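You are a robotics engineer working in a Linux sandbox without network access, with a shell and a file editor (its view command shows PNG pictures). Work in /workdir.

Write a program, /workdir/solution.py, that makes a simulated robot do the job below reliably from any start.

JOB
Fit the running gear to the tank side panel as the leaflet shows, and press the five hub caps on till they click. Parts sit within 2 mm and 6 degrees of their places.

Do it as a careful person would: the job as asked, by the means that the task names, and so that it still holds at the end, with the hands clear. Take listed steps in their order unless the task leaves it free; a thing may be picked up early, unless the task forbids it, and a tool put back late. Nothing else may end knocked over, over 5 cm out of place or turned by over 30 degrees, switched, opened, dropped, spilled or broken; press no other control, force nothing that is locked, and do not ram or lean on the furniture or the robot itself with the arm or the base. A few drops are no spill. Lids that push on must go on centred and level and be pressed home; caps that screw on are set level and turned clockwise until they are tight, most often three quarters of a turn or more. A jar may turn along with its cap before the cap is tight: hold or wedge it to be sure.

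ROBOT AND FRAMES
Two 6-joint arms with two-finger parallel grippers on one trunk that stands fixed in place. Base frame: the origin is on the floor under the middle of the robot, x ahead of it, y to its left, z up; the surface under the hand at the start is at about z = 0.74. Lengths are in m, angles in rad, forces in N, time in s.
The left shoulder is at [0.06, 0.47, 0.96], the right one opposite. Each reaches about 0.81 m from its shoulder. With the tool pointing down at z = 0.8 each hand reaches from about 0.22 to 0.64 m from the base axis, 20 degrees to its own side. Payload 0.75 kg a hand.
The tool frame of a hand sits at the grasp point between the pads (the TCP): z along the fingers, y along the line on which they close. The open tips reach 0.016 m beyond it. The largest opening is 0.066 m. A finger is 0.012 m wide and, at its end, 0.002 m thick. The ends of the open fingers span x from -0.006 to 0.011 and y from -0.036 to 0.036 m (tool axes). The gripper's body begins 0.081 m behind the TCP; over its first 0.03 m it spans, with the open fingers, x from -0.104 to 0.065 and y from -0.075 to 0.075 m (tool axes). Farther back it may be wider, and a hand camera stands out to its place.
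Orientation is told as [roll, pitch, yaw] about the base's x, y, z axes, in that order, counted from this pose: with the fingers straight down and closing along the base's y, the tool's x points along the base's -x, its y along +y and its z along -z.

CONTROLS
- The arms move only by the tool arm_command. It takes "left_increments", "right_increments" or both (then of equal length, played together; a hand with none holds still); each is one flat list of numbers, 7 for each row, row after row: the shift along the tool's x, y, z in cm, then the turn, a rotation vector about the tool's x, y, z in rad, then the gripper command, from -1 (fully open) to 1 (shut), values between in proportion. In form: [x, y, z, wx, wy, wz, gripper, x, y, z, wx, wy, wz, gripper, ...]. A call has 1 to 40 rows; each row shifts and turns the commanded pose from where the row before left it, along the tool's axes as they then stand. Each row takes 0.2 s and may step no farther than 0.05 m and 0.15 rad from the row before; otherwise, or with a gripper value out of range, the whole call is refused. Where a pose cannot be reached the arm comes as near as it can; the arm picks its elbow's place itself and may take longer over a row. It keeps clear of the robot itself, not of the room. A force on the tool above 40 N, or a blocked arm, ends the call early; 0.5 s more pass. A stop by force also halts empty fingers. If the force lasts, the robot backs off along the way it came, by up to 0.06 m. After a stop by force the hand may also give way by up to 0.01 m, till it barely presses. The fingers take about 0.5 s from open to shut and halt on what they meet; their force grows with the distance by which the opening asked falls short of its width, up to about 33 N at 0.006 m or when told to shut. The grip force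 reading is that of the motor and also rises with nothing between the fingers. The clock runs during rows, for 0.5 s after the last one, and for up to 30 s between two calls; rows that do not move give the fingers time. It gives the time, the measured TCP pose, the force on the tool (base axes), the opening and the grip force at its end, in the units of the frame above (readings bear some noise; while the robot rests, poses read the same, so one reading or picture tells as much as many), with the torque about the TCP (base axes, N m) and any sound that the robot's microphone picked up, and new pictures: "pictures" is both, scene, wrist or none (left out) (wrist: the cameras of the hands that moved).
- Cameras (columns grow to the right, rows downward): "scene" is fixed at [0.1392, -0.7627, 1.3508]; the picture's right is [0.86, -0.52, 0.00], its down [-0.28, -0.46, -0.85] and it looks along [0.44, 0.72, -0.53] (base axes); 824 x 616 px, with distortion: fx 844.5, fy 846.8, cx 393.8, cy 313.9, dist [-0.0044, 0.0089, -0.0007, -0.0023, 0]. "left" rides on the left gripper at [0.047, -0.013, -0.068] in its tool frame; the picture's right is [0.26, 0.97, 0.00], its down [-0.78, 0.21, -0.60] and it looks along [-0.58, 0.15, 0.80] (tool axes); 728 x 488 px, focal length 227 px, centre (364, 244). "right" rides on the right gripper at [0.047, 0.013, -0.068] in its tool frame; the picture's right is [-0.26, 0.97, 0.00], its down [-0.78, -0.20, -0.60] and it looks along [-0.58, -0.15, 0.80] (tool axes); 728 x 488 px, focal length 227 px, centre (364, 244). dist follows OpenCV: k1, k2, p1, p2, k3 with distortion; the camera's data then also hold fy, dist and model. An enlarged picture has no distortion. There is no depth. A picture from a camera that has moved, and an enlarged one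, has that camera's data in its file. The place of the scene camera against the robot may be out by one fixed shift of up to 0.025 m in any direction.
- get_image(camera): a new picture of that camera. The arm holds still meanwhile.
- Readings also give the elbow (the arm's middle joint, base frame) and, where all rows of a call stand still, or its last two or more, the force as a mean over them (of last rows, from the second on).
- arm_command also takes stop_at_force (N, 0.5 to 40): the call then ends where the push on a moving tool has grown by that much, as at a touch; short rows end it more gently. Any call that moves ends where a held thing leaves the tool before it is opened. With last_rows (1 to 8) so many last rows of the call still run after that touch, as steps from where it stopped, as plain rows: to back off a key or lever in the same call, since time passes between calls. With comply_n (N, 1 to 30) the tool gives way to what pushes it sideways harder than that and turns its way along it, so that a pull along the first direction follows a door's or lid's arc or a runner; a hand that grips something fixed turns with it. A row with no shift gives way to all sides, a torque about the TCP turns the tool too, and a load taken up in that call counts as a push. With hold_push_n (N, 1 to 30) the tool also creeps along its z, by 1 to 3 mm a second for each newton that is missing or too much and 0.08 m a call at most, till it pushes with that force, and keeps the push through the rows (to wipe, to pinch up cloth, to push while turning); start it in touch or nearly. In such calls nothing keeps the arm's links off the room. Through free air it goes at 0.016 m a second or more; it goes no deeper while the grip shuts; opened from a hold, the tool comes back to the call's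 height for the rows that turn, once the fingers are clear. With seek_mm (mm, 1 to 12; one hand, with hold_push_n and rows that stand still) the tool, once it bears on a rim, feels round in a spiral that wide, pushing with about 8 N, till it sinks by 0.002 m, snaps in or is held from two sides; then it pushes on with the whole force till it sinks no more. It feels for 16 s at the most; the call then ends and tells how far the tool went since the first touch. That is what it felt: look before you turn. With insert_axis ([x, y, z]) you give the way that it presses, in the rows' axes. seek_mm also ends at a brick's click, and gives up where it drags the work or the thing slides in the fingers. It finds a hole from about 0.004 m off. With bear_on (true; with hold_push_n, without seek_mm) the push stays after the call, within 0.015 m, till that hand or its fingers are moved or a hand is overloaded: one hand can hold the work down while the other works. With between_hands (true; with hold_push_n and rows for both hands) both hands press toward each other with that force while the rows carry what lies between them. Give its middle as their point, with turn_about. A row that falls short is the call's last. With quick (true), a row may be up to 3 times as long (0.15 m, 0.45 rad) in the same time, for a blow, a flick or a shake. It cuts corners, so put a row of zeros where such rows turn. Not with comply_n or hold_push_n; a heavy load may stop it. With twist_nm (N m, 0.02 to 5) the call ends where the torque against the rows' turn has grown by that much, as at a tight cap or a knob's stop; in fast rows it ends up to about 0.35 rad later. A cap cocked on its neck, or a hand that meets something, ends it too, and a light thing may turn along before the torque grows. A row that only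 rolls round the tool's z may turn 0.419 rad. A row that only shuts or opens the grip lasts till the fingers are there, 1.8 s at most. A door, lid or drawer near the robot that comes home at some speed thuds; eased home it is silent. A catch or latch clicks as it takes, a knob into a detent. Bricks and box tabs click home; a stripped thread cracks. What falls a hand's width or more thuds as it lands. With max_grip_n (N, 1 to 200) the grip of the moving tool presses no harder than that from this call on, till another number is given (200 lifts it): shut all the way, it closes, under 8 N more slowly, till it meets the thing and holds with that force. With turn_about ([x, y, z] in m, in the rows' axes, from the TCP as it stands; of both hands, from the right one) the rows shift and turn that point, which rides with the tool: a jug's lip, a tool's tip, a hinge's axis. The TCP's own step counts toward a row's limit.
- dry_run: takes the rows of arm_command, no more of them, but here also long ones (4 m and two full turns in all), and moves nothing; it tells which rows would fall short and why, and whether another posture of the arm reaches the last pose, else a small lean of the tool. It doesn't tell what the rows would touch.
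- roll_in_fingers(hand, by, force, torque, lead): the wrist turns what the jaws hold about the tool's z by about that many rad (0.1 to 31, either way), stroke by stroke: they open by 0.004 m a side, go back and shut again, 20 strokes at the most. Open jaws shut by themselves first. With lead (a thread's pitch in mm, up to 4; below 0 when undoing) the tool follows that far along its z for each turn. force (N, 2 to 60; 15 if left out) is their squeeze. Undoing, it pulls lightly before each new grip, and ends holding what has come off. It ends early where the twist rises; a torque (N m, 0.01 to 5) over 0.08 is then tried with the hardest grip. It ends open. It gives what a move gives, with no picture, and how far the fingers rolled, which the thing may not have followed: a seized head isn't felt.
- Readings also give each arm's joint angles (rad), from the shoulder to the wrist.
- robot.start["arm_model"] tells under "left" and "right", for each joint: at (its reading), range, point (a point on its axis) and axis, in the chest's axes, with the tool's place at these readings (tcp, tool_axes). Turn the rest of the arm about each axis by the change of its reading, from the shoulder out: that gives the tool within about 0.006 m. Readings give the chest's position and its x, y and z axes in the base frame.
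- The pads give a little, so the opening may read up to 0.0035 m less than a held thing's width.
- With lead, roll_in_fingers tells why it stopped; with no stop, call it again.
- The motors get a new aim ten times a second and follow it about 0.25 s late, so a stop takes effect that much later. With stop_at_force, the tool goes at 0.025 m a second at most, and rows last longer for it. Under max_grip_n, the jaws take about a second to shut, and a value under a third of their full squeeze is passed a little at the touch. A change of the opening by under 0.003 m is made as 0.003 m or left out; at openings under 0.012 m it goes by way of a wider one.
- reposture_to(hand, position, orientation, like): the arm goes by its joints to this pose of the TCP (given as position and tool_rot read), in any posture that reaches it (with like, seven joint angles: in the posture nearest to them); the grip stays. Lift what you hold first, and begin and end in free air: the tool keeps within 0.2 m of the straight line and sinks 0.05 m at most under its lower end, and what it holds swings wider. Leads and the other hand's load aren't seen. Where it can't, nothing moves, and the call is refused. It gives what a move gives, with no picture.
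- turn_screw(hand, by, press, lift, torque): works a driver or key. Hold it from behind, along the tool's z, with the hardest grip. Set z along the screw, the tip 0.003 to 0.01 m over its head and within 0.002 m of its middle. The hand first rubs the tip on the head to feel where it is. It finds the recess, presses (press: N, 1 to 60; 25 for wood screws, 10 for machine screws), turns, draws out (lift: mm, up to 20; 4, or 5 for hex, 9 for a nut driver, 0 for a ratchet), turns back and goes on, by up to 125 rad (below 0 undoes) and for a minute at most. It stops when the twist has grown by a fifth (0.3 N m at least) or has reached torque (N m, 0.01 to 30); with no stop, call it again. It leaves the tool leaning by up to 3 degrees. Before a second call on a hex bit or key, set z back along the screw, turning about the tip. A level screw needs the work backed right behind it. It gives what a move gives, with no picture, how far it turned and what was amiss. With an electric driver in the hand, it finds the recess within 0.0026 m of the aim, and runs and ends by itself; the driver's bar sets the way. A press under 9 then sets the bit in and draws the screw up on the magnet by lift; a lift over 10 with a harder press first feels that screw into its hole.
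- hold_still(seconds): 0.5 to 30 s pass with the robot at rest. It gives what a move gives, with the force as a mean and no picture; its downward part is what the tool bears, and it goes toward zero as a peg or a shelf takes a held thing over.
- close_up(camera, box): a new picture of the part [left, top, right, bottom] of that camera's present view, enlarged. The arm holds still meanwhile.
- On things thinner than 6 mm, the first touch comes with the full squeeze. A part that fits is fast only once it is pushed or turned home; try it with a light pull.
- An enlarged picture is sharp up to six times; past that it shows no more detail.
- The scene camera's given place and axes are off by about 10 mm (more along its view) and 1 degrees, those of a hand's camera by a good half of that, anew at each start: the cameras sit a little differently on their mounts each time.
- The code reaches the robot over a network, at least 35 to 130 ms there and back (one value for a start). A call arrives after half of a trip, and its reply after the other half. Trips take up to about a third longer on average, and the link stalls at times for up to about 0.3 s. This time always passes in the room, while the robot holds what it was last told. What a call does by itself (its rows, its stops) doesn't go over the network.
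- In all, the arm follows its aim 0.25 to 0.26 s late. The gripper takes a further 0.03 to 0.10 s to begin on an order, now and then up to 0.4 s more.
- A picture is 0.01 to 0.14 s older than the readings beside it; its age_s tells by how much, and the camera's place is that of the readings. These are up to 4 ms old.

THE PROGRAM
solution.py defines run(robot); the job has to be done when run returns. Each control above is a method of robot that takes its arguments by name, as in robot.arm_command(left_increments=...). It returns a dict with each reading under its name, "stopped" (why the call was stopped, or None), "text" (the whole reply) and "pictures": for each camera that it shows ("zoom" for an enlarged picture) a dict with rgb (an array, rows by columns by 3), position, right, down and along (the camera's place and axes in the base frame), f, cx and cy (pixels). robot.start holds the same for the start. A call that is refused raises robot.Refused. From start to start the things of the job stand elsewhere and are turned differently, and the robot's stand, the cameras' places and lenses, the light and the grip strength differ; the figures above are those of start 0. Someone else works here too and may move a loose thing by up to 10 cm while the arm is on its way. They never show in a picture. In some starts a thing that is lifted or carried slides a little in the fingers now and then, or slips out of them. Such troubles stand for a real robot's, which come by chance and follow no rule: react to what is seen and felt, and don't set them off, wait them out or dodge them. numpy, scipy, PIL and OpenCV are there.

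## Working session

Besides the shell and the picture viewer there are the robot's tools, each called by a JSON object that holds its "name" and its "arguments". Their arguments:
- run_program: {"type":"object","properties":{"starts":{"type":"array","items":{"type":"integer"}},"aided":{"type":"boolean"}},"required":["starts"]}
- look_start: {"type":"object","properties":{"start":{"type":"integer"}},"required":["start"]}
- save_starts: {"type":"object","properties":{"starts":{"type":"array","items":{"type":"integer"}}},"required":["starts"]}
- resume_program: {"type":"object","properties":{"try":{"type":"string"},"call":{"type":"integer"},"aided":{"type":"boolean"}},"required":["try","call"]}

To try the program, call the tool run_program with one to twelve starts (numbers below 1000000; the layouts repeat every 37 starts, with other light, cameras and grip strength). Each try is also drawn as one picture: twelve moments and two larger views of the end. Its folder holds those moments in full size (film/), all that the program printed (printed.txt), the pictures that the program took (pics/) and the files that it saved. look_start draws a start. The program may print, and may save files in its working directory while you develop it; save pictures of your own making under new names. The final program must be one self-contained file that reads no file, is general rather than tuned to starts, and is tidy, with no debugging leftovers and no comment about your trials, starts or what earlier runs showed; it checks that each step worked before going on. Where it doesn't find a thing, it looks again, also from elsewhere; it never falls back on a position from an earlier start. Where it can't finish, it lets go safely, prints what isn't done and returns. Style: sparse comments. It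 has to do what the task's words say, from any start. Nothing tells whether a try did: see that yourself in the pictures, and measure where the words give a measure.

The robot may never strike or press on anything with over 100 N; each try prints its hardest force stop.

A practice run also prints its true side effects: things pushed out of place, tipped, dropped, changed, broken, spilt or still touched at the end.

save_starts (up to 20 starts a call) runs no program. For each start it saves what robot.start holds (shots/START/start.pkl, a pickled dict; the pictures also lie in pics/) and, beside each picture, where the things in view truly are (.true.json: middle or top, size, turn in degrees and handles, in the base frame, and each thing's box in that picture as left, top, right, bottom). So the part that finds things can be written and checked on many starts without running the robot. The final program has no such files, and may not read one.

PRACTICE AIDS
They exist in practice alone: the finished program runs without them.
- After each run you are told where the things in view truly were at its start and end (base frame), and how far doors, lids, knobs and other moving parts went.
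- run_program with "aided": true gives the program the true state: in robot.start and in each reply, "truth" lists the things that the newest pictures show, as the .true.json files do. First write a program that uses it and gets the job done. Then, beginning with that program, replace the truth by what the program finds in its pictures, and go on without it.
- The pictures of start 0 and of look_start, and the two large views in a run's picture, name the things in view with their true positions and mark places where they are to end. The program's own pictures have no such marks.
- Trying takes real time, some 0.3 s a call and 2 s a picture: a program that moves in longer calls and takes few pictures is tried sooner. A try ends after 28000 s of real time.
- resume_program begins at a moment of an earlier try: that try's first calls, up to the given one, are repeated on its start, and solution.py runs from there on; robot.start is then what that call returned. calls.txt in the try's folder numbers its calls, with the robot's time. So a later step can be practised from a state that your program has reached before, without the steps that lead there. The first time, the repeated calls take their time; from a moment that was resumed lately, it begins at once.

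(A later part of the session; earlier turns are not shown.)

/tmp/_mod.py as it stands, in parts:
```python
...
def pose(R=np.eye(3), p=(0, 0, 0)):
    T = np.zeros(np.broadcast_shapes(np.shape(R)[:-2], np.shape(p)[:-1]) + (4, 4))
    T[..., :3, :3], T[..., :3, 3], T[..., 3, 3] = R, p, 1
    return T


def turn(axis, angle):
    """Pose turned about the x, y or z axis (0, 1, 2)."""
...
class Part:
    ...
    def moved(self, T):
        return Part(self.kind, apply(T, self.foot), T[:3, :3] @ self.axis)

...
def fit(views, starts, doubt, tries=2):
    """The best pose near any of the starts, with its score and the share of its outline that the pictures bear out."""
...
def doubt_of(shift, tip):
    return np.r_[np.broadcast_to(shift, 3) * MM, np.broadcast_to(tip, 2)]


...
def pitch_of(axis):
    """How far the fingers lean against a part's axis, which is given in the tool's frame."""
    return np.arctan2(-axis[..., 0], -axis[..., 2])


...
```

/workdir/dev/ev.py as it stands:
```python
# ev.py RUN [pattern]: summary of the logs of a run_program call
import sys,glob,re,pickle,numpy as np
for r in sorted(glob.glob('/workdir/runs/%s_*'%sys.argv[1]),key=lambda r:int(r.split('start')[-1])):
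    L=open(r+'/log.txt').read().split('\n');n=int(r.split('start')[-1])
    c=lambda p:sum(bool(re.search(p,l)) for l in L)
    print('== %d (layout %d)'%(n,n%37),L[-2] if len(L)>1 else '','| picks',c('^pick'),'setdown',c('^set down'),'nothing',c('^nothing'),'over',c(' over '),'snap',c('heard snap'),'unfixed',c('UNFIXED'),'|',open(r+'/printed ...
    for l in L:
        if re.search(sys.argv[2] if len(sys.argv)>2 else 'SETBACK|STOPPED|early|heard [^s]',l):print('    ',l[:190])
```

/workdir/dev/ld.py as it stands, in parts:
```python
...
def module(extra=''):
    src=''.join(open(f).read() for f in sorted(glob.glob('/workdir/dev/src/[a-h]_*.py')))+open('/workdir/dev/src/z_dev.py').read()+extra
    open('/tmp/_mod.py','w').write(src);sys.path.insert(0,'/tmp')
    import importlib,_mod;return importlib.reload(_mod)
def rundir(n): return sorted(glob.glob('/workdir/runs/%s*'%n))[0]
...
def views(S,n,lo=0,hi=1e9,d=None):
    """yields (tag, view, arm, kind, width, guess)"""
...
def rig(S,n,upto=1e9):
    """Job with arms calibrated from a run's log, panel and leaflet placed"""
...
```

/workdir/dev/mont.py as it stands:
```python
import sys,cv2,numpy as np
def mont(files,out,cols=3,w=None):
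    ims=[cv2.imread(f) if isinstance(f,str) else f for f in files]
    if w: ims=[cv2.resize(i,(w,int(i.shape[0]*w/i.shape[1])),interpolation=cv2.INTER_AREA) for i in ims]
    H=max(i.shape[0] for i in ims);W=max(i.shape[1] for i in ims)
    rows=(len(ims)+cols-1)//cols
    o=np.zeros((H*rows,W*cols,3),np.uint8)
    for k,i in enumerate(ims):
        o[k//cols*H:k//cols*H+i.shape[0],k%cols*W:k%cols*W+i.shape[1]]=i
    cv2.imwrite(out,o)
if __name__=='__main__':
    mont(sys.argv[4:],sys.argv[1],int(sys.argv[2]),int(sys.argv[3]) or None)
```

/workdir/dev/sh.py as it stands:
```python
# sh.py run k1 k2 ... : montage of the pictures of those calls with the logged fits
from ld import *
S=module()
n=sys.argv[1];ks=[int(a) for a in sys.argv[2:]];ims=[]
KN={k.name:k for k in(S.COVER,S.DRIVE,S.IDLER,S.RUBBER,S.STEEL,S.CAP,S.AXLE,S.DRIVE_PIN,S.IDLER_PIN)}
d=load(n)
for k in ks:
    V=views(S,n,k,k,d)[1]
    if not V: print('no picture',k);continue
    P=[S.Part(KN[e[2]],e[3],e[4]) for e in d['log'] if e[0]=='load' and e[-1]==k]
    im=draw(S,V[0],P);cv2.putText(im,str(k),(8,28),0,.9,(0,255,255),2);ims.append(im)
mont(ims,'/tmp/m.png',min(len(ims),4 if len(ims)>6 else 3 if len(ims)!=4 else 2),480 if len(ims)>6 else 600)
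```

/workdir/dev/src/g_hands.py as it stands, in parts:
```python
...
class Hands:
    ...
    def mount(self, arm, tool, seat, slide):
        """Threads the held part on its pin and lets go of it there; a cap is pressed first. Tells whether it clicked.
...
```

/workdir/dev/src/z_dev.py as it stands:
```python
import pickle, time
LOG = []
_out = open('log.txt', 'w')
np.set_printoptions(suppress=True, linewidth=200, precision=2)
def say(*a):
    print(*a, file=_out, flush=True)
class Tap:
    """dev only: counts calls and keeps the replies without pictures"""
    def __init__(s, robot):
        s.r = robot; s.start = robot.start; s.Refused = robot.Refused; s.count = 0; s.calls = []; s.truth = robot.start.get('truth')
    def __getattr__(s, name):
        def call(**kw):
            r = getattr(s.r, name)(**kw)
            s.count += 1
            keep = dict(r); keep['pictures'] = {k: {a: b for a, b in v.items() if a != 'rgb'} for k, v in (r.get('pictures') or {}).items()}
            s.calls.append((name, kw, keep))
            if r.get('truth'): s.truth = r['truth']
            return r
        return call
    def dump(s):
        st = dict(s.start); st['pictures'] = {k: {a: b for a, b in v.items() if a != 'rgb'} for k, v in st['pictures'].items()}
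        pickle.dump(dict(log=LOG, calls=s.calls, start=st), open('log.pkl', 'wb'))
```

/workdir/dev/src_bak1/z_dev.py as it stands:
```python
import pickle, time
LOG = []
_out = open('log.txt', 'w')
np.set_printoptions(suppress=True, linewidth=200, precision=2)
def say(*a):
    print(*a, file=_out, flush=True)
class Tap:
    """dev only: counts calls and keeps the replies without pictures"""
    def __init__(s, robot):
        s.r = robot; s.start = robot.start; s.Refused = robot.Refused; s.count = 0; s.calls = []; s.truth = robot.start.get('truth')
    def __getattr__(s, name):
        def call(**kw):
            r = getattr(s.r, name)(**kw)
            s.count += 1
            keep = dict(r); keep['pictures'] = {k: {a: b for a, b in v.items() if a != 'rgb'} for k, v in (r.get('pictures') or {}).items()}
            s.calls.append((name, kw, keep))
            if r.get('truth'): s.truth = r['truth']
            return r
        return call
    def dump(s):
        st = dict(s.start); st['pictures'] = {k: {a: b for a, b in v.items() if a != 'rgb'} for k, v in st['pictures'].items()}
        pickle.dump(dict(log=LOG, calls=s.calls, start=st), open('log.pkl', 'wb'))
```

{"name": "run_program", "arguments": {"starts": [102,109,110,111,112,113,114,115], "aided": true}}

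```text
start 102: the program ran to its end; ended at 936 s after 727 calls; force stops 0; side effects: none; picture: runs/029_start102/film.png
truly, at the start (base frame, m): rubber-tyred road wheel middle [0.365, -0.365, 0.759], turned -125.0 degrees; steel-rimmed road wheel middle [0.368, 0.187, 0.759], turned 67.0 degrees; steel-rimmed road wheel middle [0.481, -0.458, 0.757], turned -128.0 degrees; steel-rimmed road wheel middle [0.405, 0.308, 0.759], turned -180.0 degrees; rubber-tyred road wheel middle [0.382, 0.076, 0.759], turned 78.0 degrees; final drive cover middle [0.41, -0.028, 0.753], turned -45.0 degrees; drive wheel middle [0.277, -0.038, 0.756], turned -87.0 degrees; small idler wheel middle [0.438, -0.305, 0.758], turned -38.0 degrees; hub cap middle [0.338, 0.251, 0.754], turned -143.0 degrees; hub cap middle [0.595, -0.083, 0.746], turned -174.0 degrees; hub cap middle [0.31, 0.012, 0.754], turned -37.0 degrees; hub cap middle [0.355, -0.277, 0.754], turned -5.0 degrees; hub cap middle [0.416, -0.217, 0.754], turned 34.0 degrees; wheels project board middle [0.435, -0.05, 0.746], turned -90.0 degrees; tank side panel middle [0.507, -0.05, 0.766], turned -90.0 degrees; wheels leaflet middle [0.731, -0.033, 0.873], turned -87.0 degrees
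truly, at the end (base frame, m): rubber-tyred road wheel middle [0.491, -0.163, 0.768], turned -74.0 degrees; steel-rimmed road wheel middle [0.491, -0.043, 0.768], turned -152.0 degrees; steel-rimmed road wheel middle [0.491, -0.106, 0.768], turned 16.0 degrees; steel-rimmed road wheel middle [0.491, 0.012, 0.768], turned -56.0 degrees; rubber-tyred road wheel middle [0.491, 0.065, 0.768], turned 53.0 degrees; final drive cover middle [0.515, 0.118, 0.757], turned -31.0 degrees; drive wheel middle [0.515, 0.118, 0.772], turned 29.0 degrees; small idler wheel middle [0.516, -0.218, 0.769], turned -89.0 degrees; hub cap middle [0.491, 0.066, 0.786], turned -152.0 degrees; hub cap middle [0.491, -0.042, 0.786], turned -137.0 degrees; hub cap middle [0.491, 0.012, 0.786], turned -22.0 degrees; hub cap middle [0.491, -0.162, 0.786], turned -1.0 degrees; hub cap middle [0.491, -0.106, 0.786], turned 31.0 degrees
All parts are fitted and the caps are pressed home.

start 109: the program ran to its end; ended at 2524 s after 1017 calls; force stops 0; side effects: gear cap on the floor; picture: runs/029_start109/film.png
truly, at the start (base frame, m): rubber-tyred road wheel middle [0.402, -0.345, 0.759], turned 24.0 degrees; steel-rimmed road wheel middle [0.465, 0.312, 0.759], turned 139.0 degrees; steel-rimmed road wheel middle [0.564, -0.204, 0.759], turned -90.0 degrees; steel-rimmed road wheel middle [0.393, 0.444, 0.759], turned -108.0 degrees; rubber-tyred road wheel middle [0.277, 0.135, 0.757], turned 72.0 degrees; final drive cover middle [0.516, 0.448, 0.753], turned 20.0 degrees; drive wheel middle [0.421, 0.074, 0.758], turned -137.0 degrees; small idler wheel middle [0.389, -0.224, 0.758], turned 102.0 degrees; hub cap middle [0.247, 0.263, 0.748], turned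 91.0 degrees; hub cap middle [0.584, 0.29, 0.754], turned -8.0 degrees; hub cap middle [0.293, -0.105, 0.754], turned -84.0 degrees; hub cap middle [0.323, 0.042, 0.754], turned -54.0 degrees; hub cap middle [0.373, -0.127, 0.754], turned -106.0 degrees; wheels project board middle [0.435, 0.05, 0.746], turned -90.0 degrees; tank side panel middle [0.507, 0.05, 0.766], turned -90.0 degrees
truly, at the end (base frame, m): rubber-tyred road wheel middle [0.491, -0.061, 0.768], turned 143.0 degrees; steel-rimmed road wheel middle [0.491, 0.058, 0.768], turned 88.0 degrees; steel-rimmed road wheel middle [0.491, -0.006, 0.768], turned -1.0 degrees; steel-rimmed road wheel middle [0.491, 0.112, 0.768], turned -180.0 degrees; rubber-tyred road wheel middle [0.491, 0.166, 0.768], turned 38.0 degrees; final drive cover middle [0.515, 0.218, 0.757], turned -10.0 degrees; drive wheel middle [0.515, 0.219, 0.772], turned -116.0 degrees; small idler wheel middle [0.516, -0.118, 0.769], turned 107.0 degrees; hub cap middle [0.491, 0.166, 0.786], turned 8.0 degrees; hub cap middle [0.293, -0.105, 0.754], turned -84.0 degrees; hub cap middle [0.491, 0.112, 0.786], turned -32.0 degrees; hub cap middle [0.491, 0.058, 0.786], turned -64.0 degrees; duster middle [0.531, -0.612, 0.756], its own corners [[0.473, -0.676, 0.741], [0.433, -0.604, 0.743], [0.617, -0.594, 0.741], [0.597, -0.681, 0.741]], 27% lying open
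Giving up: it has taken too long
Not fitted: hub cap, hub cap

start 110: the program ran to its end; ended at 892 s after 694 calls; force stops 0; side effects: none; picture: runs/029_start110/film.png
truly, at the start (base frame, m): rubber-tyred road wheel middle [0.603, -0.336, 0.759], turned 32.0 degrees; steel-rimmed road wheel middle [0.475, 0.009, 0.759], turned -18.0 degrees; steel-rimmed road wheel middle [0.487, -0.308, 0.759], turned -72.0 degrees; steel-rimmed road wheel middle [0.612, 0.33, 0.759], turned -78.0 degrees; rubber-tyred road wheel middle [0.355, -0.123, 0.759], turned 12.0 degrees; final drive cover middle [0.468, 0.23, 0.753], turned -19.0 degrees; drive wheel middle [0.488, -0.15, 0.758], turned -84.0 degrees; small idler wheel middle [0.603, -0.458, 0.75], turned -136.0 degrees; hub cap middle [0.376, 0.006, 0.754], turned -111.0 degrees; hub cap middle [0.484, 0.316, 0.754], turned 158.0 degrees; hub cap middle [0.437, -0.202, 0.754], turned 104.0 degrees; hub cap middle [0.323, 0.151, 0.746], turned -110.0 degrees; hub cap middle [0.519, -0.216, 0.754], turned -38.0 degrees; wheels project board middle [0.485, 0.0, 0.746], turned -90.0 degrees; tank side panel middle [0.557, 0.0, 0.766], turned -90.0 degrees
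truly, at the end (base frame, m): rubber-tyred road wheel middle [0.542, -0.112, 0.768], turned 80.0 degrees; steel-rimmed road wheel middle [0.541, 0.008, 0.768], turned -3.0 degrees; steel-rimmed road wheel middle [0.541, -0.056, 0.768], turned -81.0 degrees; steel-rimmed road wheel middle [0.541, 0.062, 0.768], turned -127.0 degrees; rubber-tyred road wheel middle [0.541, 0.116, 0.768], turned -13.0 degrees; final drive cover middle [0.565, 0.168, 0.757], turned -20.0 degrees; drive wheel middle [0.565, 0.168, 0.772], turned -54.0 degrees; small idler wheel middle [0.566, -0.168, 0.769], turned -102.0 degrees; hub cap middle [0.541, 0.008, 0.786], turned -62.0 degrees; hub cap middle [0.541, 0.116, 0.786], turned 139.0 degrees; hub cap middle [0.541, -0.056, 0.786], turned 55.0 degrees; hub cap middle [0.541, 0.062, 0.786], turned -10.0 degrees; hub cap middle [0.541, -0.112, 0.786], turned -32.0 degrees
All parts are fitted and the caps are pressed home.

start 111: the program ran to its end; ended at 1262 s after 885 calls; force stops 0; side effects: none; picture: runs/029_start111/film.png
truly, at the start (base frame, m): rubber-tyred road wheel middle [0.64, -0.271, 0.758], turned -164.0 degrees; steel-rimmed road wheel middle [0.633, 0.275, 0.759], turned 97.0 degrees; steel-rimmed road wheel middle [0.583, -0.38, 0.759], turned -66.0 degrees; steel-rimmed road wheel middle [0.434, 0.28, 0.759], turned -100.0 degrees; rubber-tyred road wheel middle [0.488, 0.141, 0.759], turned -103.0 degrees; final drive cover middle [0.516, 0.238, 0.753], turned -38.0 degrees; drive wheel middle [0.321, -0.187, 0.755], turned -77.0 degrees; small idler wheel middle [0.479, -0.34, 0.758], turned 18.0 degrees; hub cap middle [0.319, -0.12, 0.748], turned 99.0 degrees; hub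 cap middle [0.369, 0.221, 0.754], turned -167.0 degrees; hub cap middle [0.65, -0.076, 0.748], turned 99.0 degrees; hub cap middle [0.462, 0.032, 0.754], turned 133.0 degrees; hub cap middle [0.48, -0.095, 0.754], turned -19.0 degrees; wheels project board middle [0.485, 0.0, 0.746], turned -90.0 degrees; tank side panel middle [0.557, 0.0, 0.766], turned -90.0 degrees; wheels leaflet middle [0.796, 0.072, 0.873], turned -87.0 degrees
truly, at the end (base frame, m): rubber-tyred road wheel middle [0.541, -0.112, 0.768], turned -100.0 degrees; steel-rimmed road wheel middle [0.541, 0.007, 0.768], turned 59.0 degrees; steel-rimmed road wheel middle [0.541, -0.056, 0.768], turned -5.0 degrees; steel-rimmed road wheel middle [0.541, 0.062, 0.768], turned -106.0 degrees; rubber-tyred road wheel middle [0.541, 0.116, 0.768], turned -165.0 degrees; final drive cover middle [0.565, 0.168, 0.757], turned -43.0 degrees; drive wheel middle [0.565, 0.168, 0.772], turned -41.0 degrees; small idler wheel middle [0.566, -0.168, 0.769], turned 31.0 degrees; hub cap middle [0.541, -0.112, 0.786], turned -164.0 degrees; hub cap middle [0.541, 0.116, 0.786], turned -159.0 degrees; hub cap middle [0.541, 0.062, 0.786], turned 126.0 degrees; hub cap middle [0.541, 0.008, 0.786], turned 125.0 degrees; hub cap middle [0.541, -0.056, 0.786], turned -18.0 degrees
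All parts are fitted and the caps are pressed home.

start 112: the program ran to its end; ended at 1054 s after 770 calls; force stops 0; side effects: none; picture: runs/029_start112/film.png
truly, at the start (base frame, m): rubber-tyred road wheel middle [0.508, -0.349, 0.759], turned 111.0 degrees; steel-rimmed road wheel middle [0.407, 0.06, 0.759], turned 47.0 degrees; steel-rimmed road wheel middle [0.645, -0.284, 0.757], turned 42.0 degrees; steel-rimmed road wheel middle [0.51, 0.295, 0.759], turned 110.0 degrees; rubber-tyred road wheel middle [0.428, 0.149, 0.759], turned 127.0 degrees; final drive cover middle [0.437, 0.368, 0.753], turned 62.0 degrees; drive wheel middle [0.485, -0.04, 0.758], turned -80.0 degrees; small idler wheel middle [0.426, -0.365, 0.758], turned -61.0 degrees; hub cap middle [0.605, 0.312, 0.754], turned 177.0 degrees; hub cap middle [0.376, -0.246, 0.754], turned -47.0 degrees; hub cap middle [0.308, 0.094, 0.746], turned -98.0 degrees; hub cap middle [0.436, 0.226, 0.754], turned -175.0 degrees; hub cap middle [0.438, -0.063, 0.754], turned -56.0 degrees; wheels project board middle [0.485, 0.0, 0.746], turned -90.0 degrees; tank side panel middle [0.557, 0.0, 0.766], turned -90.0 degrees
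truly, at the end (base frame, m): rubber-tyred road wheel middle [0.541, -0.112, 0.768], turned -180.0 degrees; steel-rimmed road wheel middle [0.541, 0.008, 0.768], turned 62.0 degrees; steel-rimmed road wheel middle [0.541, -0.055, 0.768], turned 121.0 degrees; steel-rimmed road wheel middle [0.541, 0.063, 0.768], turned 120.0 degrees; rubber-tyred road wheel middle [0.541, 0.116, 0.768], turned 93.0 degrees; final drive cover middle [0.564, 0.168, 0.757], turned 50.0 degrees; drive wheel middle [0.565, 0.169, 0.772], turned -60.0 degrees; small idler wheel middle [0.566, -0.167, 0.769], turned -40.0 degrees; hub cap middle [0.541, 0.116, 0.786], turned 162.0 degrees; hub cap middle [0.541, -0.112, 0.786], turned -42.0 degrees; hub cap middle [0.541, 0.008, 0.786], turned -145.0 degrees; hub cap middle [0.541, 0.062, 0.786], turned -101.0 degrees; hub cap middle [0.541, -0.056, 0.786], turned -70.0 degrees
All parts are fitted and the caps are pressed home.

start 113: the program ran to its end; ended at 939 s after 737 calls; force stops 0; side effects: none; picture: runs/029_start113/film.png
truly, at the start (base frame, m): rubber-tyred road wheel middle [0.428, -0.243, 0.759], turned 28.0 degrees; steel-rimmed road wheel middle [0.613, 0.296, 0.759], turned 65.0 degrees; steel-rimmed road wheel middle [0.465, -0.33, 0.759], turned -168.0 degrees; steel-rimmed road wheel middle [0.368, 0.022, 0.759], turned 168.0 degrees; rubber-tyred road wheel middle [0.323, 0.112, 0.756], turned 83.0 degrees; final drive cover middle [0.519, 0.38, 0.753], turned -170.0 degrees; drive wheel middle [0.326, -0.14, 0.756], turned 166.0 degrees; small idler wheel middle [0.548, -0.344, 0.758], turned -105.0 degrees; hub cap middle [0.484, 0.209, 0.754], turned -85.0 degrees; hub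 cap middle [0.496, 0.011, 0.754], turned -88.0 degrees; hub cap middle [0.488, -0.032, 0.754], turned 61.0 degrees; hub cap middle [0.388, 0.222, 0.754], turned 118.0 degrees; hub cap middle [0.464, 0.164, 0.754], turned -162.0 degrees; wheels project board middle [0.485, 0.0, 0.746], turned -90.0 degrees; tank side panel middle [0.557, 0.0, 0.766], turned -90.0 degrees
truly, at the end (base frame, m): rubber-tyred road wheel middle [0.541, -0.112, 0.768], turned 68.0 degrees; steel-rimmed road wheel middle [0.54, 0.062, 0.768], turned 21.0 degrees; steel-rimmed road wheel middle [0.541, -0.056, 0.768], turned -168.0 degrees; steel-rimmed road wheel middle [0.541, 0.008, 0.768], turned -162.0 degrees; rubber-tyred road wheel middle [0.541, 0.116, 0.768], turned 85.0 degrees; drive wheel middle [0.564, 0.168, 0.772], turned -143.0 degrees; small idler wheel middle [0.566, -0.168, 0.769], turned -99.0 degrees; hub cap middle [0.54, 0.062, 0.786], turned -95.0 degrees; hub cap middle [0.541, -0.056, 0.786], turned -82.0 degrees; hub cap middle [0.541, -0.112, 0.786], turned 47.0 degrees; hub cap middle [0.54, 0.116, 0.786], turned 119.0 degrees; hub cap middle [0.541, 0.008, 0.786], turned -116.0 degrees
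All parts are fitted and the caps are pressed home.

start 114: the program ran to its end; ended at 866 s after 705 calls; force stops 0; side effects: none; picture: runs/029_start114/film.png
truly, at the start (base frame, m): rubber-tyred road wheel middle [0.466, -0.382, 0.759], turned -159.0 degrees; steel-rimmed road wheel middle [0.578, 0.042, 0.759], turned 94.0 degrees; steel-rimmed road wheel middle [0.42, -0.31, 0.759], turned -90.0 degrees; steel-rimmed road wheel middle [0.541, 0.313, 0.759], turned -116.0 degrees; rubber-tyred road wheel middle [0.556, 0.195, 0.759], turned 114.0 degrees; final drive cover middle [0.396, 0.097, 0.753], turned -65.0 degrees; drive wheel middle [0.333, -0.284, 0.758], turned 90.0 degrees; small idler wheel middle [0.386, -0.5, 0.75], turned -102.0 degrees; hub cap middle [0.41, -0.19, 0.754], turned -175.0 degrees; hub cap middle [0.435, -0.154, 0.754], turned -144.0 degrees; hub cap middle [0.273, -0.148, 0.746], turned -153.0 degrees; hub cap middle [0.451, -0.255, 0.754], turned -170.0 degrees; hub cap middle [0.566, -0.027, 0.754], turned 41.0 degrees; wheels project board middle [0.435, -0.05, 0.746], turned -90.0 degrees; tank side panel middle [0.507, -0.05, 0.766], turned -90.0 degrees; wheels leaflet middle [0.759, -0.025, 0.873], turned -88.0 degrees
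truly, at the end (base frame, m): rubber-tyred road wheel middle [0.491, -0.163, 0.768], turned -97.0 degrees; steel-rimmed road wheel middle [0.491, -0.043, 0.768], turned 50.0 degrees; steel-rimmed road wheel middle [0.491, -0.107, 0.768], turned -30.0 degrees; steel-rimmed road wheel middle [0.491, 0.011, 0.768], turned -119.0 degrees; rubber-tyred road wheel middle [0.491, 0.065, 0.768], turned 73.0 degrees; final drive cover middle [0.515, 0.117, 0.757], turned -52.0 degrees; drive wheel middle [0.515, 0.118, 0.772], turned 124.0 degrees; small idler wheel middle [0.516, -0.218, 0.769], turned -69.0 degrees; hub cap middle [0.491, -0.107, 0.786], turned -172.0 degrees; hub cap middle [0.491, -0.043, 0.786], turned -137.0 degrees; hub cap middle [0.491, 0.011, 0.786], turned 86.0 degrees; hub cap middle [0.491, -0.163, 0.786], turned -163.0 degrees; hub cap middle [0.491, 0.065, 0.786], turned 53.0 degrees
All parts are fitted and the caps are pressed home.

start 115: the program ran to its end; ended at 1671 s after 915 calls; force stops 0; side effects: none; picture: runs/029_start115/film.png
truly, at the start (base frame, m): rubber-tyred road wheel middle [0.396, -0.4, 0.759], turned 167.0 degrees; steel-rimmed road wheel middle [0.408, -0.064, 0.759], turned 135.0 degrees; steel-rimmed road wheel middle [0.401, -0.495, 0.751], turned -88.0 degrees; steel-rimmed road wheel middle [0.476, 0.357, 0.757], turned -134.0 degrees; rubber-tyred road wheel middle [0.441, 0.23, 0.759], turned -178.0 degrees; final drive cover middle [0.345, 0.228, 0.753], turned 162.0 degrees; drive wheel middle [0.31, -0.163, 0.758], turned 68.0 degrees; small idler wheel middle [0.537, -0.458, 0.755], turned 114.0 degrees; hub cap middle [0.288, 0.102, 0.754], turned 21.0 degrees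; hub cap middle [0.577, -0.014, 0.754], turned -4.0 degrees; hub cap middle [0.327, 0.095, 0.754], turned -21.0 degrees; hub cap middle [0.275, -0.08, 0.746], turned -122.0 degrees; hub cap middle [0.573, 0.026, 0.754], turned -35.0 degrees; wheels project board middle [0.435, -0.05, 0.746], turned -90.0 degrees; tank side panel middle [0.507, -0.05, 0.766], turned -90.0 degrees; wheels leaflet middle [0.741, -0.128, 0.873], turned -101.0 degrees
truly, at the end (base frame, m): rubber-tyred road wheel middle [0.491, -0.161, 0.768], turned -128.0 degrees; steel-rimmed road wheel middle [0.49, -0.041, 0.768], turned 6.0 degrees; steel-rimmed road wheel middle [0.491, -0.105, 0.768], turned -13.0 degrees; steel-rimmed road wheel middle [0.49, 0.013, 0.768], turned 89.0 degrees; rubber-tyred road wheel middle [0.49, 0.067, 0.768], turned 153.0 degrees; final drive cover middle [0.514, 0.119, 0.757], turned 153.0 degrees; drive wheel middle [0.514, 0.119, 0.772], turned 63.0 degrees; small idler wheel middle [0.516, -0.217, 0.769], turned -177.0 degrees; hub cap middle [0.49, 0.067, 0.786], turned -22.0 degrees; hub cap middle [0.491, -0.105, 0.786], turned -70.0 degrees; hub cap middle [0.49, 0.013, 0.786], turned -44.0 degrees; hub cap middle [0.491, -0.161, 0.786], turned -85.0 degrees; hub cap middle [0.49, -0.041, 0.786], turned -28.0 degrees
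All parts are fitted and the caps are pressed home.
```

```bash
cd /workdir/dev; python3 ev.py 029 'INJECT|SETBACK|STOPPED|early|heard [^s]|push home|panel moved|CRASH' | cut -c1-150 | sed 's/  */ /g' | head -120
```

```text
== 102 (layout 28) calls 727 time 935.8 cpu 166 | picks 16 setdown 0 nothing 0 over 53 snap 5 unfixed 0 | All parts are fitted and the caps are presse
 INJECTED drop idler wheel [ 18.24 -242.31 68.93] # 201
 SETBACK the part has left the fingers [ 0.02 -0.24 0.08]
 INJECTED drop idler wheel [ 63.73 -192.04 66.4 ] # 228
 SETBACK the part has left the fingers [ 0.07 -0.19 0.07]
 INJECTED drop idler wheel [ 60.02 -188.44 68.83] # 265
 SETBACK the part has left the fingers [ 0.06 -0.19 0.08]
 push home hub cap [-0.11 0.17 1.37] [-0.8 1.08 0.9 -0.03 0.75 0.18]
== 109 (layout 35) calls 1017 time 2524.1 cpu 1006 | picks 14 setdown 1 nothing 65 over 41 snap 3 unfixed 1 | Giving up: it has taken too long
Not fitted: hub cap, hub cap
 INJECTED drop steel-rimmed wheel [ 119.96 -202.88 67.89] # 317
 SETBACK the part has left the fingers [ 0.12 -0.2 0.08]
 push home hub cap [-0.58 -0.49 1.26] [-0.61 0.97 1.03 -0.02 1.11 0.08]
 INJECTED drop hub cap [-148.96 191.52 60.76] # 506
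 heard thud, thud # 507
 SETBACK the part has left the fingers [-0.14 0.19 0.07]
 SETBACK something is in the way of the fingers [-0.14 -0.15 0.01]
== 110 (layout 36) calls 694 time 892.1 cpu 166 | picks 15 setdown 1 nothing 1 over 54 snap 5 unfixed 0 | All parts are fitted and the caps are presse
 INJECTED drop hub cap [-11.93 95.47 60.8 ] # 488
 SETBACK the part has left the fingers [-0.01 0.09 0.07]
 push home hub cap [0.13 0.37 1.49] [-0.77 1.15 0.82 0.09 0.61 -0.16]
== 111 (layout 0) calls 885 time 1262.0 cpu 250 | picks 19 setdown 3 nothing 4 over 56 snap 5 unfixed 2 | All parts are fitted and the caps are presse
 early? hub cap [165.57 -75.94 -0.14] 21.2 20.1
 INJECTED drop drive wheel [13.45 14.2 72.55] # 206
 SETBACK the part has left the fingers [0.01 0.02 0.09]
 INJECTED drop rubber-tyred wheel [ 28.52 130.44 67.41] # 303
 SETBACK the part has left the fingers [0.03 0.13 0.08]
 INJECTED drop rubber-tyred wheel [ 67.22 -124.13 70.19] # 378
 SETBACK the part has left the fingers [ 0.07 -0.13 0.08]
== 112 (layout 1) calls 770 time 1053.9 cpu 190 | picks 15 setdown 1 nothing 0 over 56 snap 5 unfixed 1 | All parts are fitted and the caps are presse
 INJECTED drop rubber-tyred wheel [ 54.56 -273.82 70.32] # 263
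 SETBACK the part has left the fingers [ 0.06 -0.27 0.08]
 SETBACK the part does not go on its pin None
 SETBACK the part has slid in the fingers None
 push home hub cap [0.13 0.35 0.98] [-0.62 1.04 0.92 -0.03 0.88 0.05]
 panel moved [-0.16 0.42 0. 0. 0. -0.72]
 SETBACK the part does not go on its pin None
 push home hub cap [ 0.52 -0.35 1.49] [-0.78 1.12 0.87 0.09 0.54 -0.18]
 panel moved [ 0.35 -0.07 0. 0. 0. 0.79]
== 113 (layout 2) calls 737 time 938.8 cpu 166 | picks 16 setdown 0 nothing 0 over 61 snap 5 unfixed 0 | All parts are fitted and the caps are pressed
 INJECTED drop drive wheel [-53.09 -50.8 70.12] # 161
 SETBACK the part has left the fingers [-0.06 -0.05 0.09]
 INJECTED drop idler wheel [ 83.49 -241.71 66.4 ] # 221
 SETBACK the part has left the fingers [ 0.08 -0.24 0.07]
 INJECTED drop rubber-tyred wheel [-112.26 100.27 73.07] # 280
 SETBACK the part has left the fingers [-0.11 0.1 0.08]
 push home hub cap [0.08 0.38 1.6 ] [-0.78 1.14 0.79 0.08 0.64 -0.15]
 push home hub cap [-0.3 0.03 1.54] [ 0.71 1.11 0.83 -0.04 0.78 0.02]
== 114 (layout 3) calls 705 time 865.5 cpu 148 | picks 14 setdown 1 nothing 2 over 64 snap 5 unfixed 0 | All parts are fitted and the caps are pressed
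 SETBACK the part has slid in the fingers None
 push home hub cap [-0.21 -0.36 1.48] [0.67 1.02 0.93 0.07 1.06 0.04]
== 115 (layout 4) calls 915 time 1671.1 cpu 506 | picks 18 setdown 1 nothing 2 over 56 snap 5 unfixed 0 | All parts are fitted and the caps are presse
 INJECTED drop final drive cover [ 44.22 186.15 64.31] # 231
 SETBACK the part has left the fingers [0.05 0.19 0.08]
 INJECTED drop idler wheel [ 91.58 -209.96 65.14] # 340
 SETBACK the part has left the fingers [ 0.09 -0.21 0.07]
 INJECTED drop steel-rimmed wheel [42.63 6.15 68.48] # 549
 SETBACK the part has left the fingers [0.04 0.01 0.08]
 push home hub cap [0.27 0.26 1.64] [ 0.77 1.07 0.86 0.06 0.9 -0.1 ]
 SETBACK something is in the way of the fingers [0.14 0.04 0.01]
```

```bash
cd /workdir/runs; for r in 029_start109 022_start93 029_start115; do echo == $r; grep -v '^    ' $r/log.txt | grep -B7 -A4 'in the way' | cut -c1-170| sed 's/  */ /g'; done; echo; grep -v '^    ' 029_start112/log.txt | grep -B9 -A1 'does not go on' | cut -c1-150 | sed 's/  */ /g'
```

```text
== 029_start109
 heard snap # 812
 SEATED hub cap [-0.25 0.17 -0.47] tilt 0.2 0.84 # 816
pick hub cap [-142.65 -154.97 6.2 ] [0. 0. 1.] left cost 4.8 pitch 23 skew 0.00 [-1.19 1.12 0.94 -0.04 0.66 0.04] # 816
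 seen [-0.01 -0.08 -0.48] share 0.88 tool off [-3.79 1.72 54.79] # 819
 seen [ 0.01 0.04 -0.46] share 0.83 tool off [-1.75 1.91 18.47] # 822
 seen [-0.02 0.04 -0.43] share 0.82 tool off [-0.57 -1.35 9.98] # 825
 grip [ 0.9 -2.84 4.77]
SETBACK something is in the way of the fingers [-0.14 -0.15 0.01]
examined hub cap [-142.59 -154.97 5.53] [-0. -0. 1.] 0.95 # 837
nothing at hub cap [273.99 -25.23 -8. ]
nothing at hub cap [275.53 -2.19 -8. ]
nothing at hub cap [261.7 -62.09 -8. ]
== 022_start93
 in [ 1.12 -0.01 -7.14]
 SEATED final drive cover [ 0.18 -0.13 0.39] tilt 1.1 0.86 # 208
pick drive wheel [-160.38 -146.19 7.53] [-0.31 0.01 0.95] left cost 1.8 pitch 22 skew 0.00 [-1.22 1.26 0.78 0.74 0.79 -1.1 ] # 208
 seen [-0.24 -0.31 0.14] share 0.93 tool off [-13.16 0.88 51.03] # 211
 seen [-0.02 0.23 -0. ] share 0.91 tool off [-8.95 0.42 22.76] # 214
 seen [ 0.33 0.77 -0.86] share 0.85 tool off [-5.54 3.05 4.42] # 217
 grip [-4.74 1.7 -2.16]
SETBACK something is in the way of the fingers [-0.16 -0.15 0.01]
examined drive wheel [-160.4 -146.12 7.5 ] [-0.3 0. 0.95] 0.99 # 226
pick drive wheel [-160.4 -146.12 7.5 ] [-0.3 0. 0.95] left cost 2.5 pitch 18 skew 0.00 [-1.12 1.2 0.8 0.24 0.7 0.2 ] # 226
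 seen [ 0.06 -0.08 -0.33] share 0.96 tool off [-4.24 -2.15 52.6 ] # 230
 seen [ 0.03 -0.18 0.45] share 0.93 tool off [-3.19 -1.6 20.74] # 233
== 029_start115
 heard snap # 775
 SEATED hub cap [ 0.05 -0.08 0.58] tilt 0.5 0.96 # 780
pick hub cap [142.83 35.66 6.2 ] [0. 0. 1.] right cost 6.8 pitch 32 skew 0.00 [ 0.72 1.33 0.56 -0.01 0.7 0.06] # 780
 seen [ 0.24 0.54 -0.21] share 0.88 tool off [ 0.37 0.59 54.94] # 783
 seen [ 0.1 0.17 -0.24] share 0.84 tool off [-0.19 0.75 19.28] # 786
 seen [ 0.2 0.09 -0.34] share 0.79 tool off [-0.1 0.75 7.06] # 789
 grip [0.99 3.53 4.39]
SETBACK something is in the way of the fingers [0.14 0.04 0.01]
examined hub cap [142.84 36.23 5.86] [0. 0. 1.] 0.91 # 801
pick hub cap [142.84 36.23 6.2 ] [0. 0. 1.] right cost 7.7 pitch -31 skew 0.00 [ 0.75 1.33 0.57 -0.17 0.72 -2.78] # 801
 seen [ 0.12 -0.08 -0.24] share 0.96 tool off [ 0.8 -1.85 54.46] # 805
 seen [ 0.07 0.06 -0.26] share 0.95 tool off [-0.25 -0.57 19.68] # 808

 kept 0.041 0.25
 load [ 2.77 0. 11.92] [9.01 0. ] share 0.25 w 14.6 at [ 56.65 116.68 34.85] tilt 0.6 # 452
 in [ 0.77 -0.12 -2.15]
 kept 0.037 0.23
 load [ 2.77 0. 11.92] [9.01 0. ] share 0.23 w 14.6 at [ 56.51 116.75 34.87] tilt 0.8 # 455
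 in [ 0.63 -0.05 -2.13]
 kept 0.036 0.19
 load [ 2.77 0. 11.92] [9.01 0. ] share 0.19 w 14.6 at [ 56.36 116.81 34.89] tilt 0.9 # 458
 in [ 0.48 0. -2.11]
SETBACK the part does not go on its pin None
mount hub cap [ 56.12 116.63 31. ] cost 2.9 0 [-0.63 1.17 0.69 -0.01 1.14 0.03]
--
 in [ 0.5 -0.84 -1.59]
 load [ 0.45 0.32 15.54] [41.25 0.5 ] share 0.70 w 14.6 at [56.45 8.04 35.35] tilt 0.4 # 620
 in [ 0.46 -1.03 -1.65]
 load [ 0.45 0.33 15.54] [41.25 0.5 ] share 0.69 w 14.6 at [56.42 8.06 35.39] tilt 0.5 # 623
 in [ 0.43 -1.01 -1.61]
 load [ 0.46 0.32 15.52] [41.24 0.51] share 0.67 w 14.6 at [56.23 8.13 35.45] tilt 0.6 # 626
 in [ 0.24 -0.93 -1.55]
 load [ 0.45 0.33 15.54] [41.22 0.5 ] share 0.67 w 14.6 at [55.82 8.24 35.63] tilt 0.8 # 629
 in [-0.18 -0.83 -1.37]
SETBACK the part does not go on its pin None
mount hub cap [56.21 8.86 31. ] cost 5.5 0 [-0.64 1.15 0.89 -0.71 0.61 1.06]
```

```bash
cd /workdir/dev; grep -v '^    ' ../runs/029_start112/log.txt | awk '/# 4[2-9][0-9]/||p{print; p=1} /# 490/{exit}' | cut -c1-130 | sed 's/  */ /g' | head -64; python3 sh.py 029_start112 437 440 443 446 449 458
```

```text
 seen [-0.93 0.18 -0.37] share 0.92 tool off [-1.86 2.83 52.72] # 422
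 seen [ 0.99 -0.17 -0.28] share 0.88 tool off [ 0.2 2.23 20.02] # 425
 seen [ 0.04 0.05 -0.47] share 0.91 tool off [-1.45 1.32 6.74] # 428
 grip [-0.2 0.87 -0.36]
 kept 0.088 0.18
 load [ 2.8 -0. 11.87] [ 9.01 -0. ] share 0.18 w 14.6 at [122.39 312.53 57.79] tilt 0.1 # 434
mount hub cap [ 56.12 116.63 31. ] cost 3.0 0 [-0.63 1.17 0.69 -0.01 1.14 0.03]
 kept 0.025 0.17
 load [ 2.77 0. 11.92] [9.01 0. ] share 0.17 w 14.6 at [ 55.51 115.45 59.69] tilt 0.2 # 437
 over [-0.37 -1.35 22.69]
 kept 0.026 0.17
 load [ 2.77 0. 11.92] [9.01 0. ] share 0.17 w 14.6 at [ 55.71 116.29 47.15] tilt 0.3 # 440
 over [-0.17 -0.52 10.15]
 kept 0.024 0.18
 load [ 2.77 0. 11.92] [9.01 0. ] share 0.18 w 14.6 at [ 55.87 116.21 42.51] tilt 0.2 # 443
 over [-0.01 -0.59 5.51]
 kept 0.024 0.16
 load [ 2.77 0. 11.92] [9.01 0. ] share 0.16 w 14.6 at [ 57.72 115.15 37.61] tilt 0.6 # 446
 in [ 1.84 -1.65 0.61]
 kept 0.039 0.25
 load [ 2.77 0. 11.92] [9.01 0. ] share 0.25 w 14.6 at [ 56.92 116.62 34.76] tilt 0.4 # 449
 in [ 1.04 -0.18 -2.24]
 kept 0.041 0.25
 load [ 2.77 0. 11.92] [9.01 0. ] share 0.25 w 14.6 at [ 56.65 116.68 34.85] tilt 0.6 # 452
 in [ 0.77 -0.12 -2.15]
 kept 0.037 0.23
 load [ 2.77 0. 11.92] [9.01 0. ] share 0.23 w 14.6 at [ 56.51 116.75 34.87] tilt 0.8 # 455
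 in [ 0.63 -0.05 -2.13]
 kept 0.036 0.19
 load [ 2.77 0. 11.92] [9.01 0. ] share 0.19 w 14.6 at [ 56.36 116.81 34.89] tilt 0.9 # 458
 in [ 0.48 0. -2.11]
SETBACK the part does not go on its pin None
mount hub cap [ 56.12 116.63 31. ] cost 2.9 0 [-0.63 1.17 0.69 -0.01 1.14 0.03]
 kept 0.020 0.16
 load [ 3.27 -0.45 13.92] [16.81 0.38] share 0.58 w 14.6 at [ 55.18 116.35 56.09] tilt 7.8 # 462
SETBACK the part has slid in the fingers None
mount hub cap [ 56.12 116.63 31. ] cost 1.0 0 [-0.63 1.06 0.93 0. 0.88 -0.02]
 kept 0.135 0.60
 load [ 3.28 -0.48 13.94] [16.69 0.45] share 0.60 w 14.6 at [ 56.21 117.62 59.26] tilt 0.1 # 465
 over [ 0.33 0.82 22.26]
 kept 0.125 0.56
 load [ 3.29 -0.48 13.93] [16.66 0.47] share 0.56 w 14.6 at [ 55.99 116.91 46.88] tilt 0.2 # 468
 over [0.11 0.1 9.88]
 kept 0.101 0.55
 load [ 3.35 -0.51 13.77] [16.16 0.48] share 0.55 w 14.6 at [ 54.13 117.63 40.91] tilt 0.1 # 471
 over [-1.75 0.83 3.91]
 kept 0.105 0.55
 load [ 3.34 -0.51 13.8 ] [15.89 0.35] share 0.55 w 14.6 at [ 56.3 117.32 40.7 ] tilt 0.5 # 474
 over [0.42 0.52 3.7 ]
 load [ 3.41 -0.51 13.74] [15.4 0.1] share 0.63 w 14.6 at [ 57.54 116.38 35.43] tilt 1.0 # 477
 in [ 1.66 -0.43 -1.57]
 load [ 3.43 -0.54 13.7 ] [15.22 -0.19] share 0.68 w 14.6 at [ 57.5 116.36 35.44] tilt 1.1 # 480
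 in [ 1.62 -0.44 -1.56]
 load [ 3.4 -0.52 13.78] [15.18 -0.36] share 0.68 w 14.6 at [ 56.05 116.89 33.68] tilt 0.7 # 483
 in [ 0.17 0.09 -3.32]
 press 14 # 483
 press 19 # 484
 SEATED hub cap [0.13 0.35 0.98] tilt 1.6 0.65 # 489
push home hub cap [0.13 0.35 0.98] [-0.62 1.04 0.92 -0.03 0.88 0.05]
 poke [-1.98 -2.48 24.12] # 491
 poke [ 0.61 -1.84 10.7 ] # 493
 poke [ 0.17 -1. 4.91] # 495
 poke [ 0.02 -0.34 2.33] # 497
 press 14 # 498
```

View /tmp/m.png

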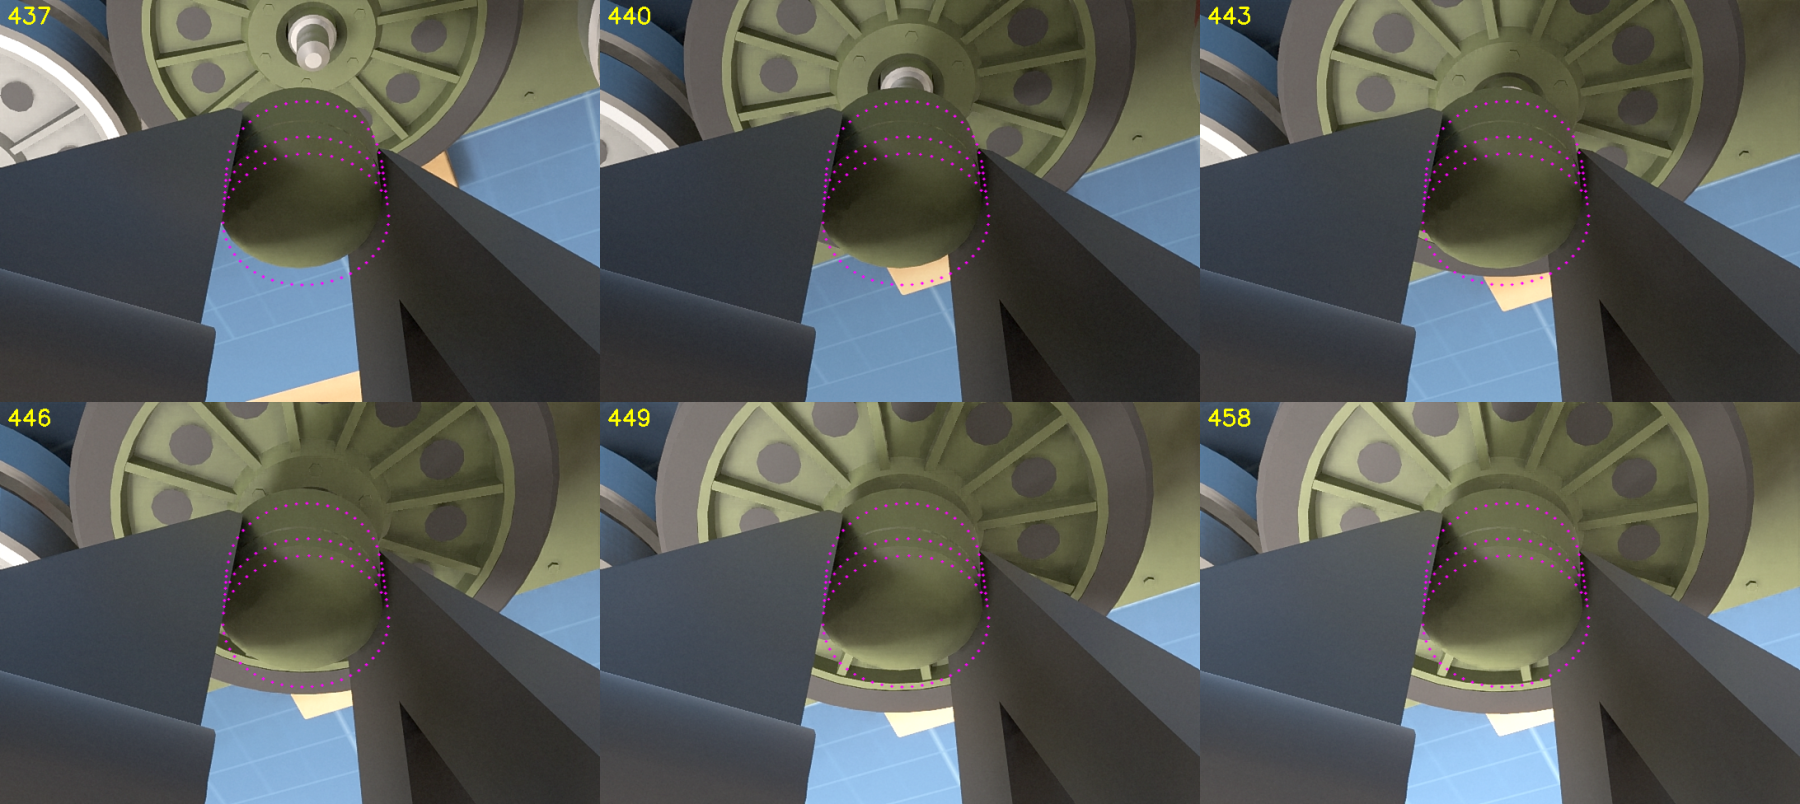

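```bash
cd /workdir/dev; cat > t49.py <<'E'
from ld import *
import re
S=module();np.set_printoptions(precision=2,suppress=True,linewidth=170);S.say=print
KN={k.name:k for k in(S.COVER,S.DRIVE,S.IDLER,S.RUBBER,S.STEEL,S.CAP)}
for n in sys.argv[1:]:
    L=open(rundir(n)+'/log.txt').read()
    ks=[int(k) for k in re.findall(r'  kept .*\n  load .*# (\d+)',L)]
    if not ks: continue
    job,d=rig(S,n,400)
    for k in ks:
        z=views(S,n,k,k,d)[1][0];arm=[a for a in job.hands.arms if a.name==z.arm][0]
        e=[e for e in d['log'] if e[0]=='load' and e[-1]==k][0]
        load=S.Part(KN[e[2]],e[3],e[4]).moved(arm.mount@np.linalg.inv(z.T));z.T=arm.mount
        f=S.fit([z],[load],S.doubt_of((1,.5,1),(.03,.02)),0)
        starts=[load.moved(S.pose(p=load.middle)@S.turn(1,a)@S.pose(p=-load.middle)) for a in (0,-.3,.3)]
        s=S.fit([z],starts,S.doubt_of((3,.6,3),(.2,.03)),3)
        print(n[-8:],k,e[2][:3],'kept %.3f %.2f  slid %.3f %.2f'%(*f[1:],*s[1:]),(s.part.middle-load.middle)*1e3,'%.1f'%np.degrees(S.pitch_of(s.part.axis)-S.pitch_of(load.axis)))
E
python3 t49.py 029_start112; for r in ../runs/02[129]_*; do echo -n "$(basename $r):$(grep -c '  kept' $r/log.txt) "; done
```

```text
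start112 128 fin kept 0.203 0.86  slid 0.204 0.87 [ 0.03 -0.02 -0.05] 0.1
start112 160 dri kept 0.219 0.84  slid 0.219 0.84 [ 0.   -0.   -0.01] 0.0
start112 196 idl kept 0.156 0.70  slid 0.156 0.70 [-0.01 -0.01  0.01] -0.0
start112 229 rub kept 0.200 0.85  slid 0.200 0.85 [ 0.01 -0.01 -0.01] 0.0
start112 262 rub kept 0.177 0.80  slid 0.177 0.80 [-0. -0.  0.] -0.0
start112 287 rub kept 0.178 0.78  slid 0.178 0.78 [-0. -0.  0.] -0.0
start112 320 ste kept 0.177 0.73  slid 0.177 0.73 [-0.   -0.02  0.01] 0.0
start112 389 ste kept 0.163 0.70  slid 0.167 0.73 [ 0.01 -0.    0.  ] 0.0
start112 434 hub kept 0.088 0.18  slid 0.160 0.48 [-0.3  -0.33  0.52] 5.4
start112 437 hub kept 0.025 0.17  slid 0.101 0.35 [-0.23 -0.09  3.23] 5.8
start112 440 hub kept 0.026 0.17  slid 0.090 0.35 [-0.34 -0.02  3.46] 5.7
start112 443 hub kept 0.024 0.19  slid 0.062 0.29 [1.01 0.04 2.42] -12.8
start112 446 hub kept 0.023 0.16  slid 0.080 0.31 [0.9  0.15 0.57] 17.5
start112 449 hub kept 0.039 0.25  slid 0.065 0.26 [-1.    0.3   0.08] 11.6
start112 452 hub kept 0.041 0.25  slid 0.070 0.28 [-3.74  0.66  2.48] 34.0
start112 455 hub kept 0.038 0.24  slid 0.071 0.31 [-2.32  0.49  1.55] 19.9
start112 458 hub kept 0.036 0.19  slid 0.074 0.35 [-3.61  0.58  2.02] 34.9
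start112 462 hub kept 0.126 0.58  slid 0.126 0.58 [ 0.02 -0.03 -0.03] -0.2
start112 465 hub kept 0.135 0.60  slid 0.136 0.60 [ 0.01  0.01 -0.  ] -0.2
start112 468 hub kept 0.125 0.56  slid 0.126 0.56 [-0.01  0.01  0.02] -0.1
start112 471 hub kept 0.102 0.55  slid 0.102 0.55 [ 0. -0.  0.] -0.4
start112 474 hub kept 0.109 0.56  slid 0.108 0.56 [-0.01  0.01  0.04] -0.4
start112 534 hub kept 0.195 0.78  slid 0.194 0.78 [ 0.15 -0.13 -0.31] 0.0
start112 546 hub kept 0.146 0.58  slid 0.146 0.58 [ 0.08 -0.04 -0.14] 0.1
start112 575 hub kept 0.161 0.60  slid 0.167 0.44 [-0.09  0.55  0.31] 0.5
start112 599 hub kept 0.161 0.57  slid 0.174 0.66 [-0.4   0.23  0.67] -0.3
start112 602 hub kept 0.182 0.70  slid 0.182 0.70 [-0.05  0.03  0.1 ] -0.0
start112 700 hub kept 0.158 0.59  slid 0.160 0.58 [-0.04 -0.04  0.07] -0.2
start112 735 hub kept 0.179 0.67  slid 0.180 0.64 [-0.03 -0.02  0.05] -0.2
021_start87:8 021_start88:12 021_start89:17 021_start90:6 021_start91:8 021_start92:7 021_start93:10 021_start94:5 021_start95:5 021_start96:10 021_start97:6 021_start98:11 022_start100:5 022_start101:5 022_start102:9 022_start103:9 022_start104:10 022_start105:5 022_start106:31 022_start107:15 022_start108:13 022_start93:12 022_start97:0 022_start99:19 029_start102:14 029_start109:11 029_start110:17 029_start111:18 029_start112:29 029_start113:14 029_start114:12 029_start115:17 
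```

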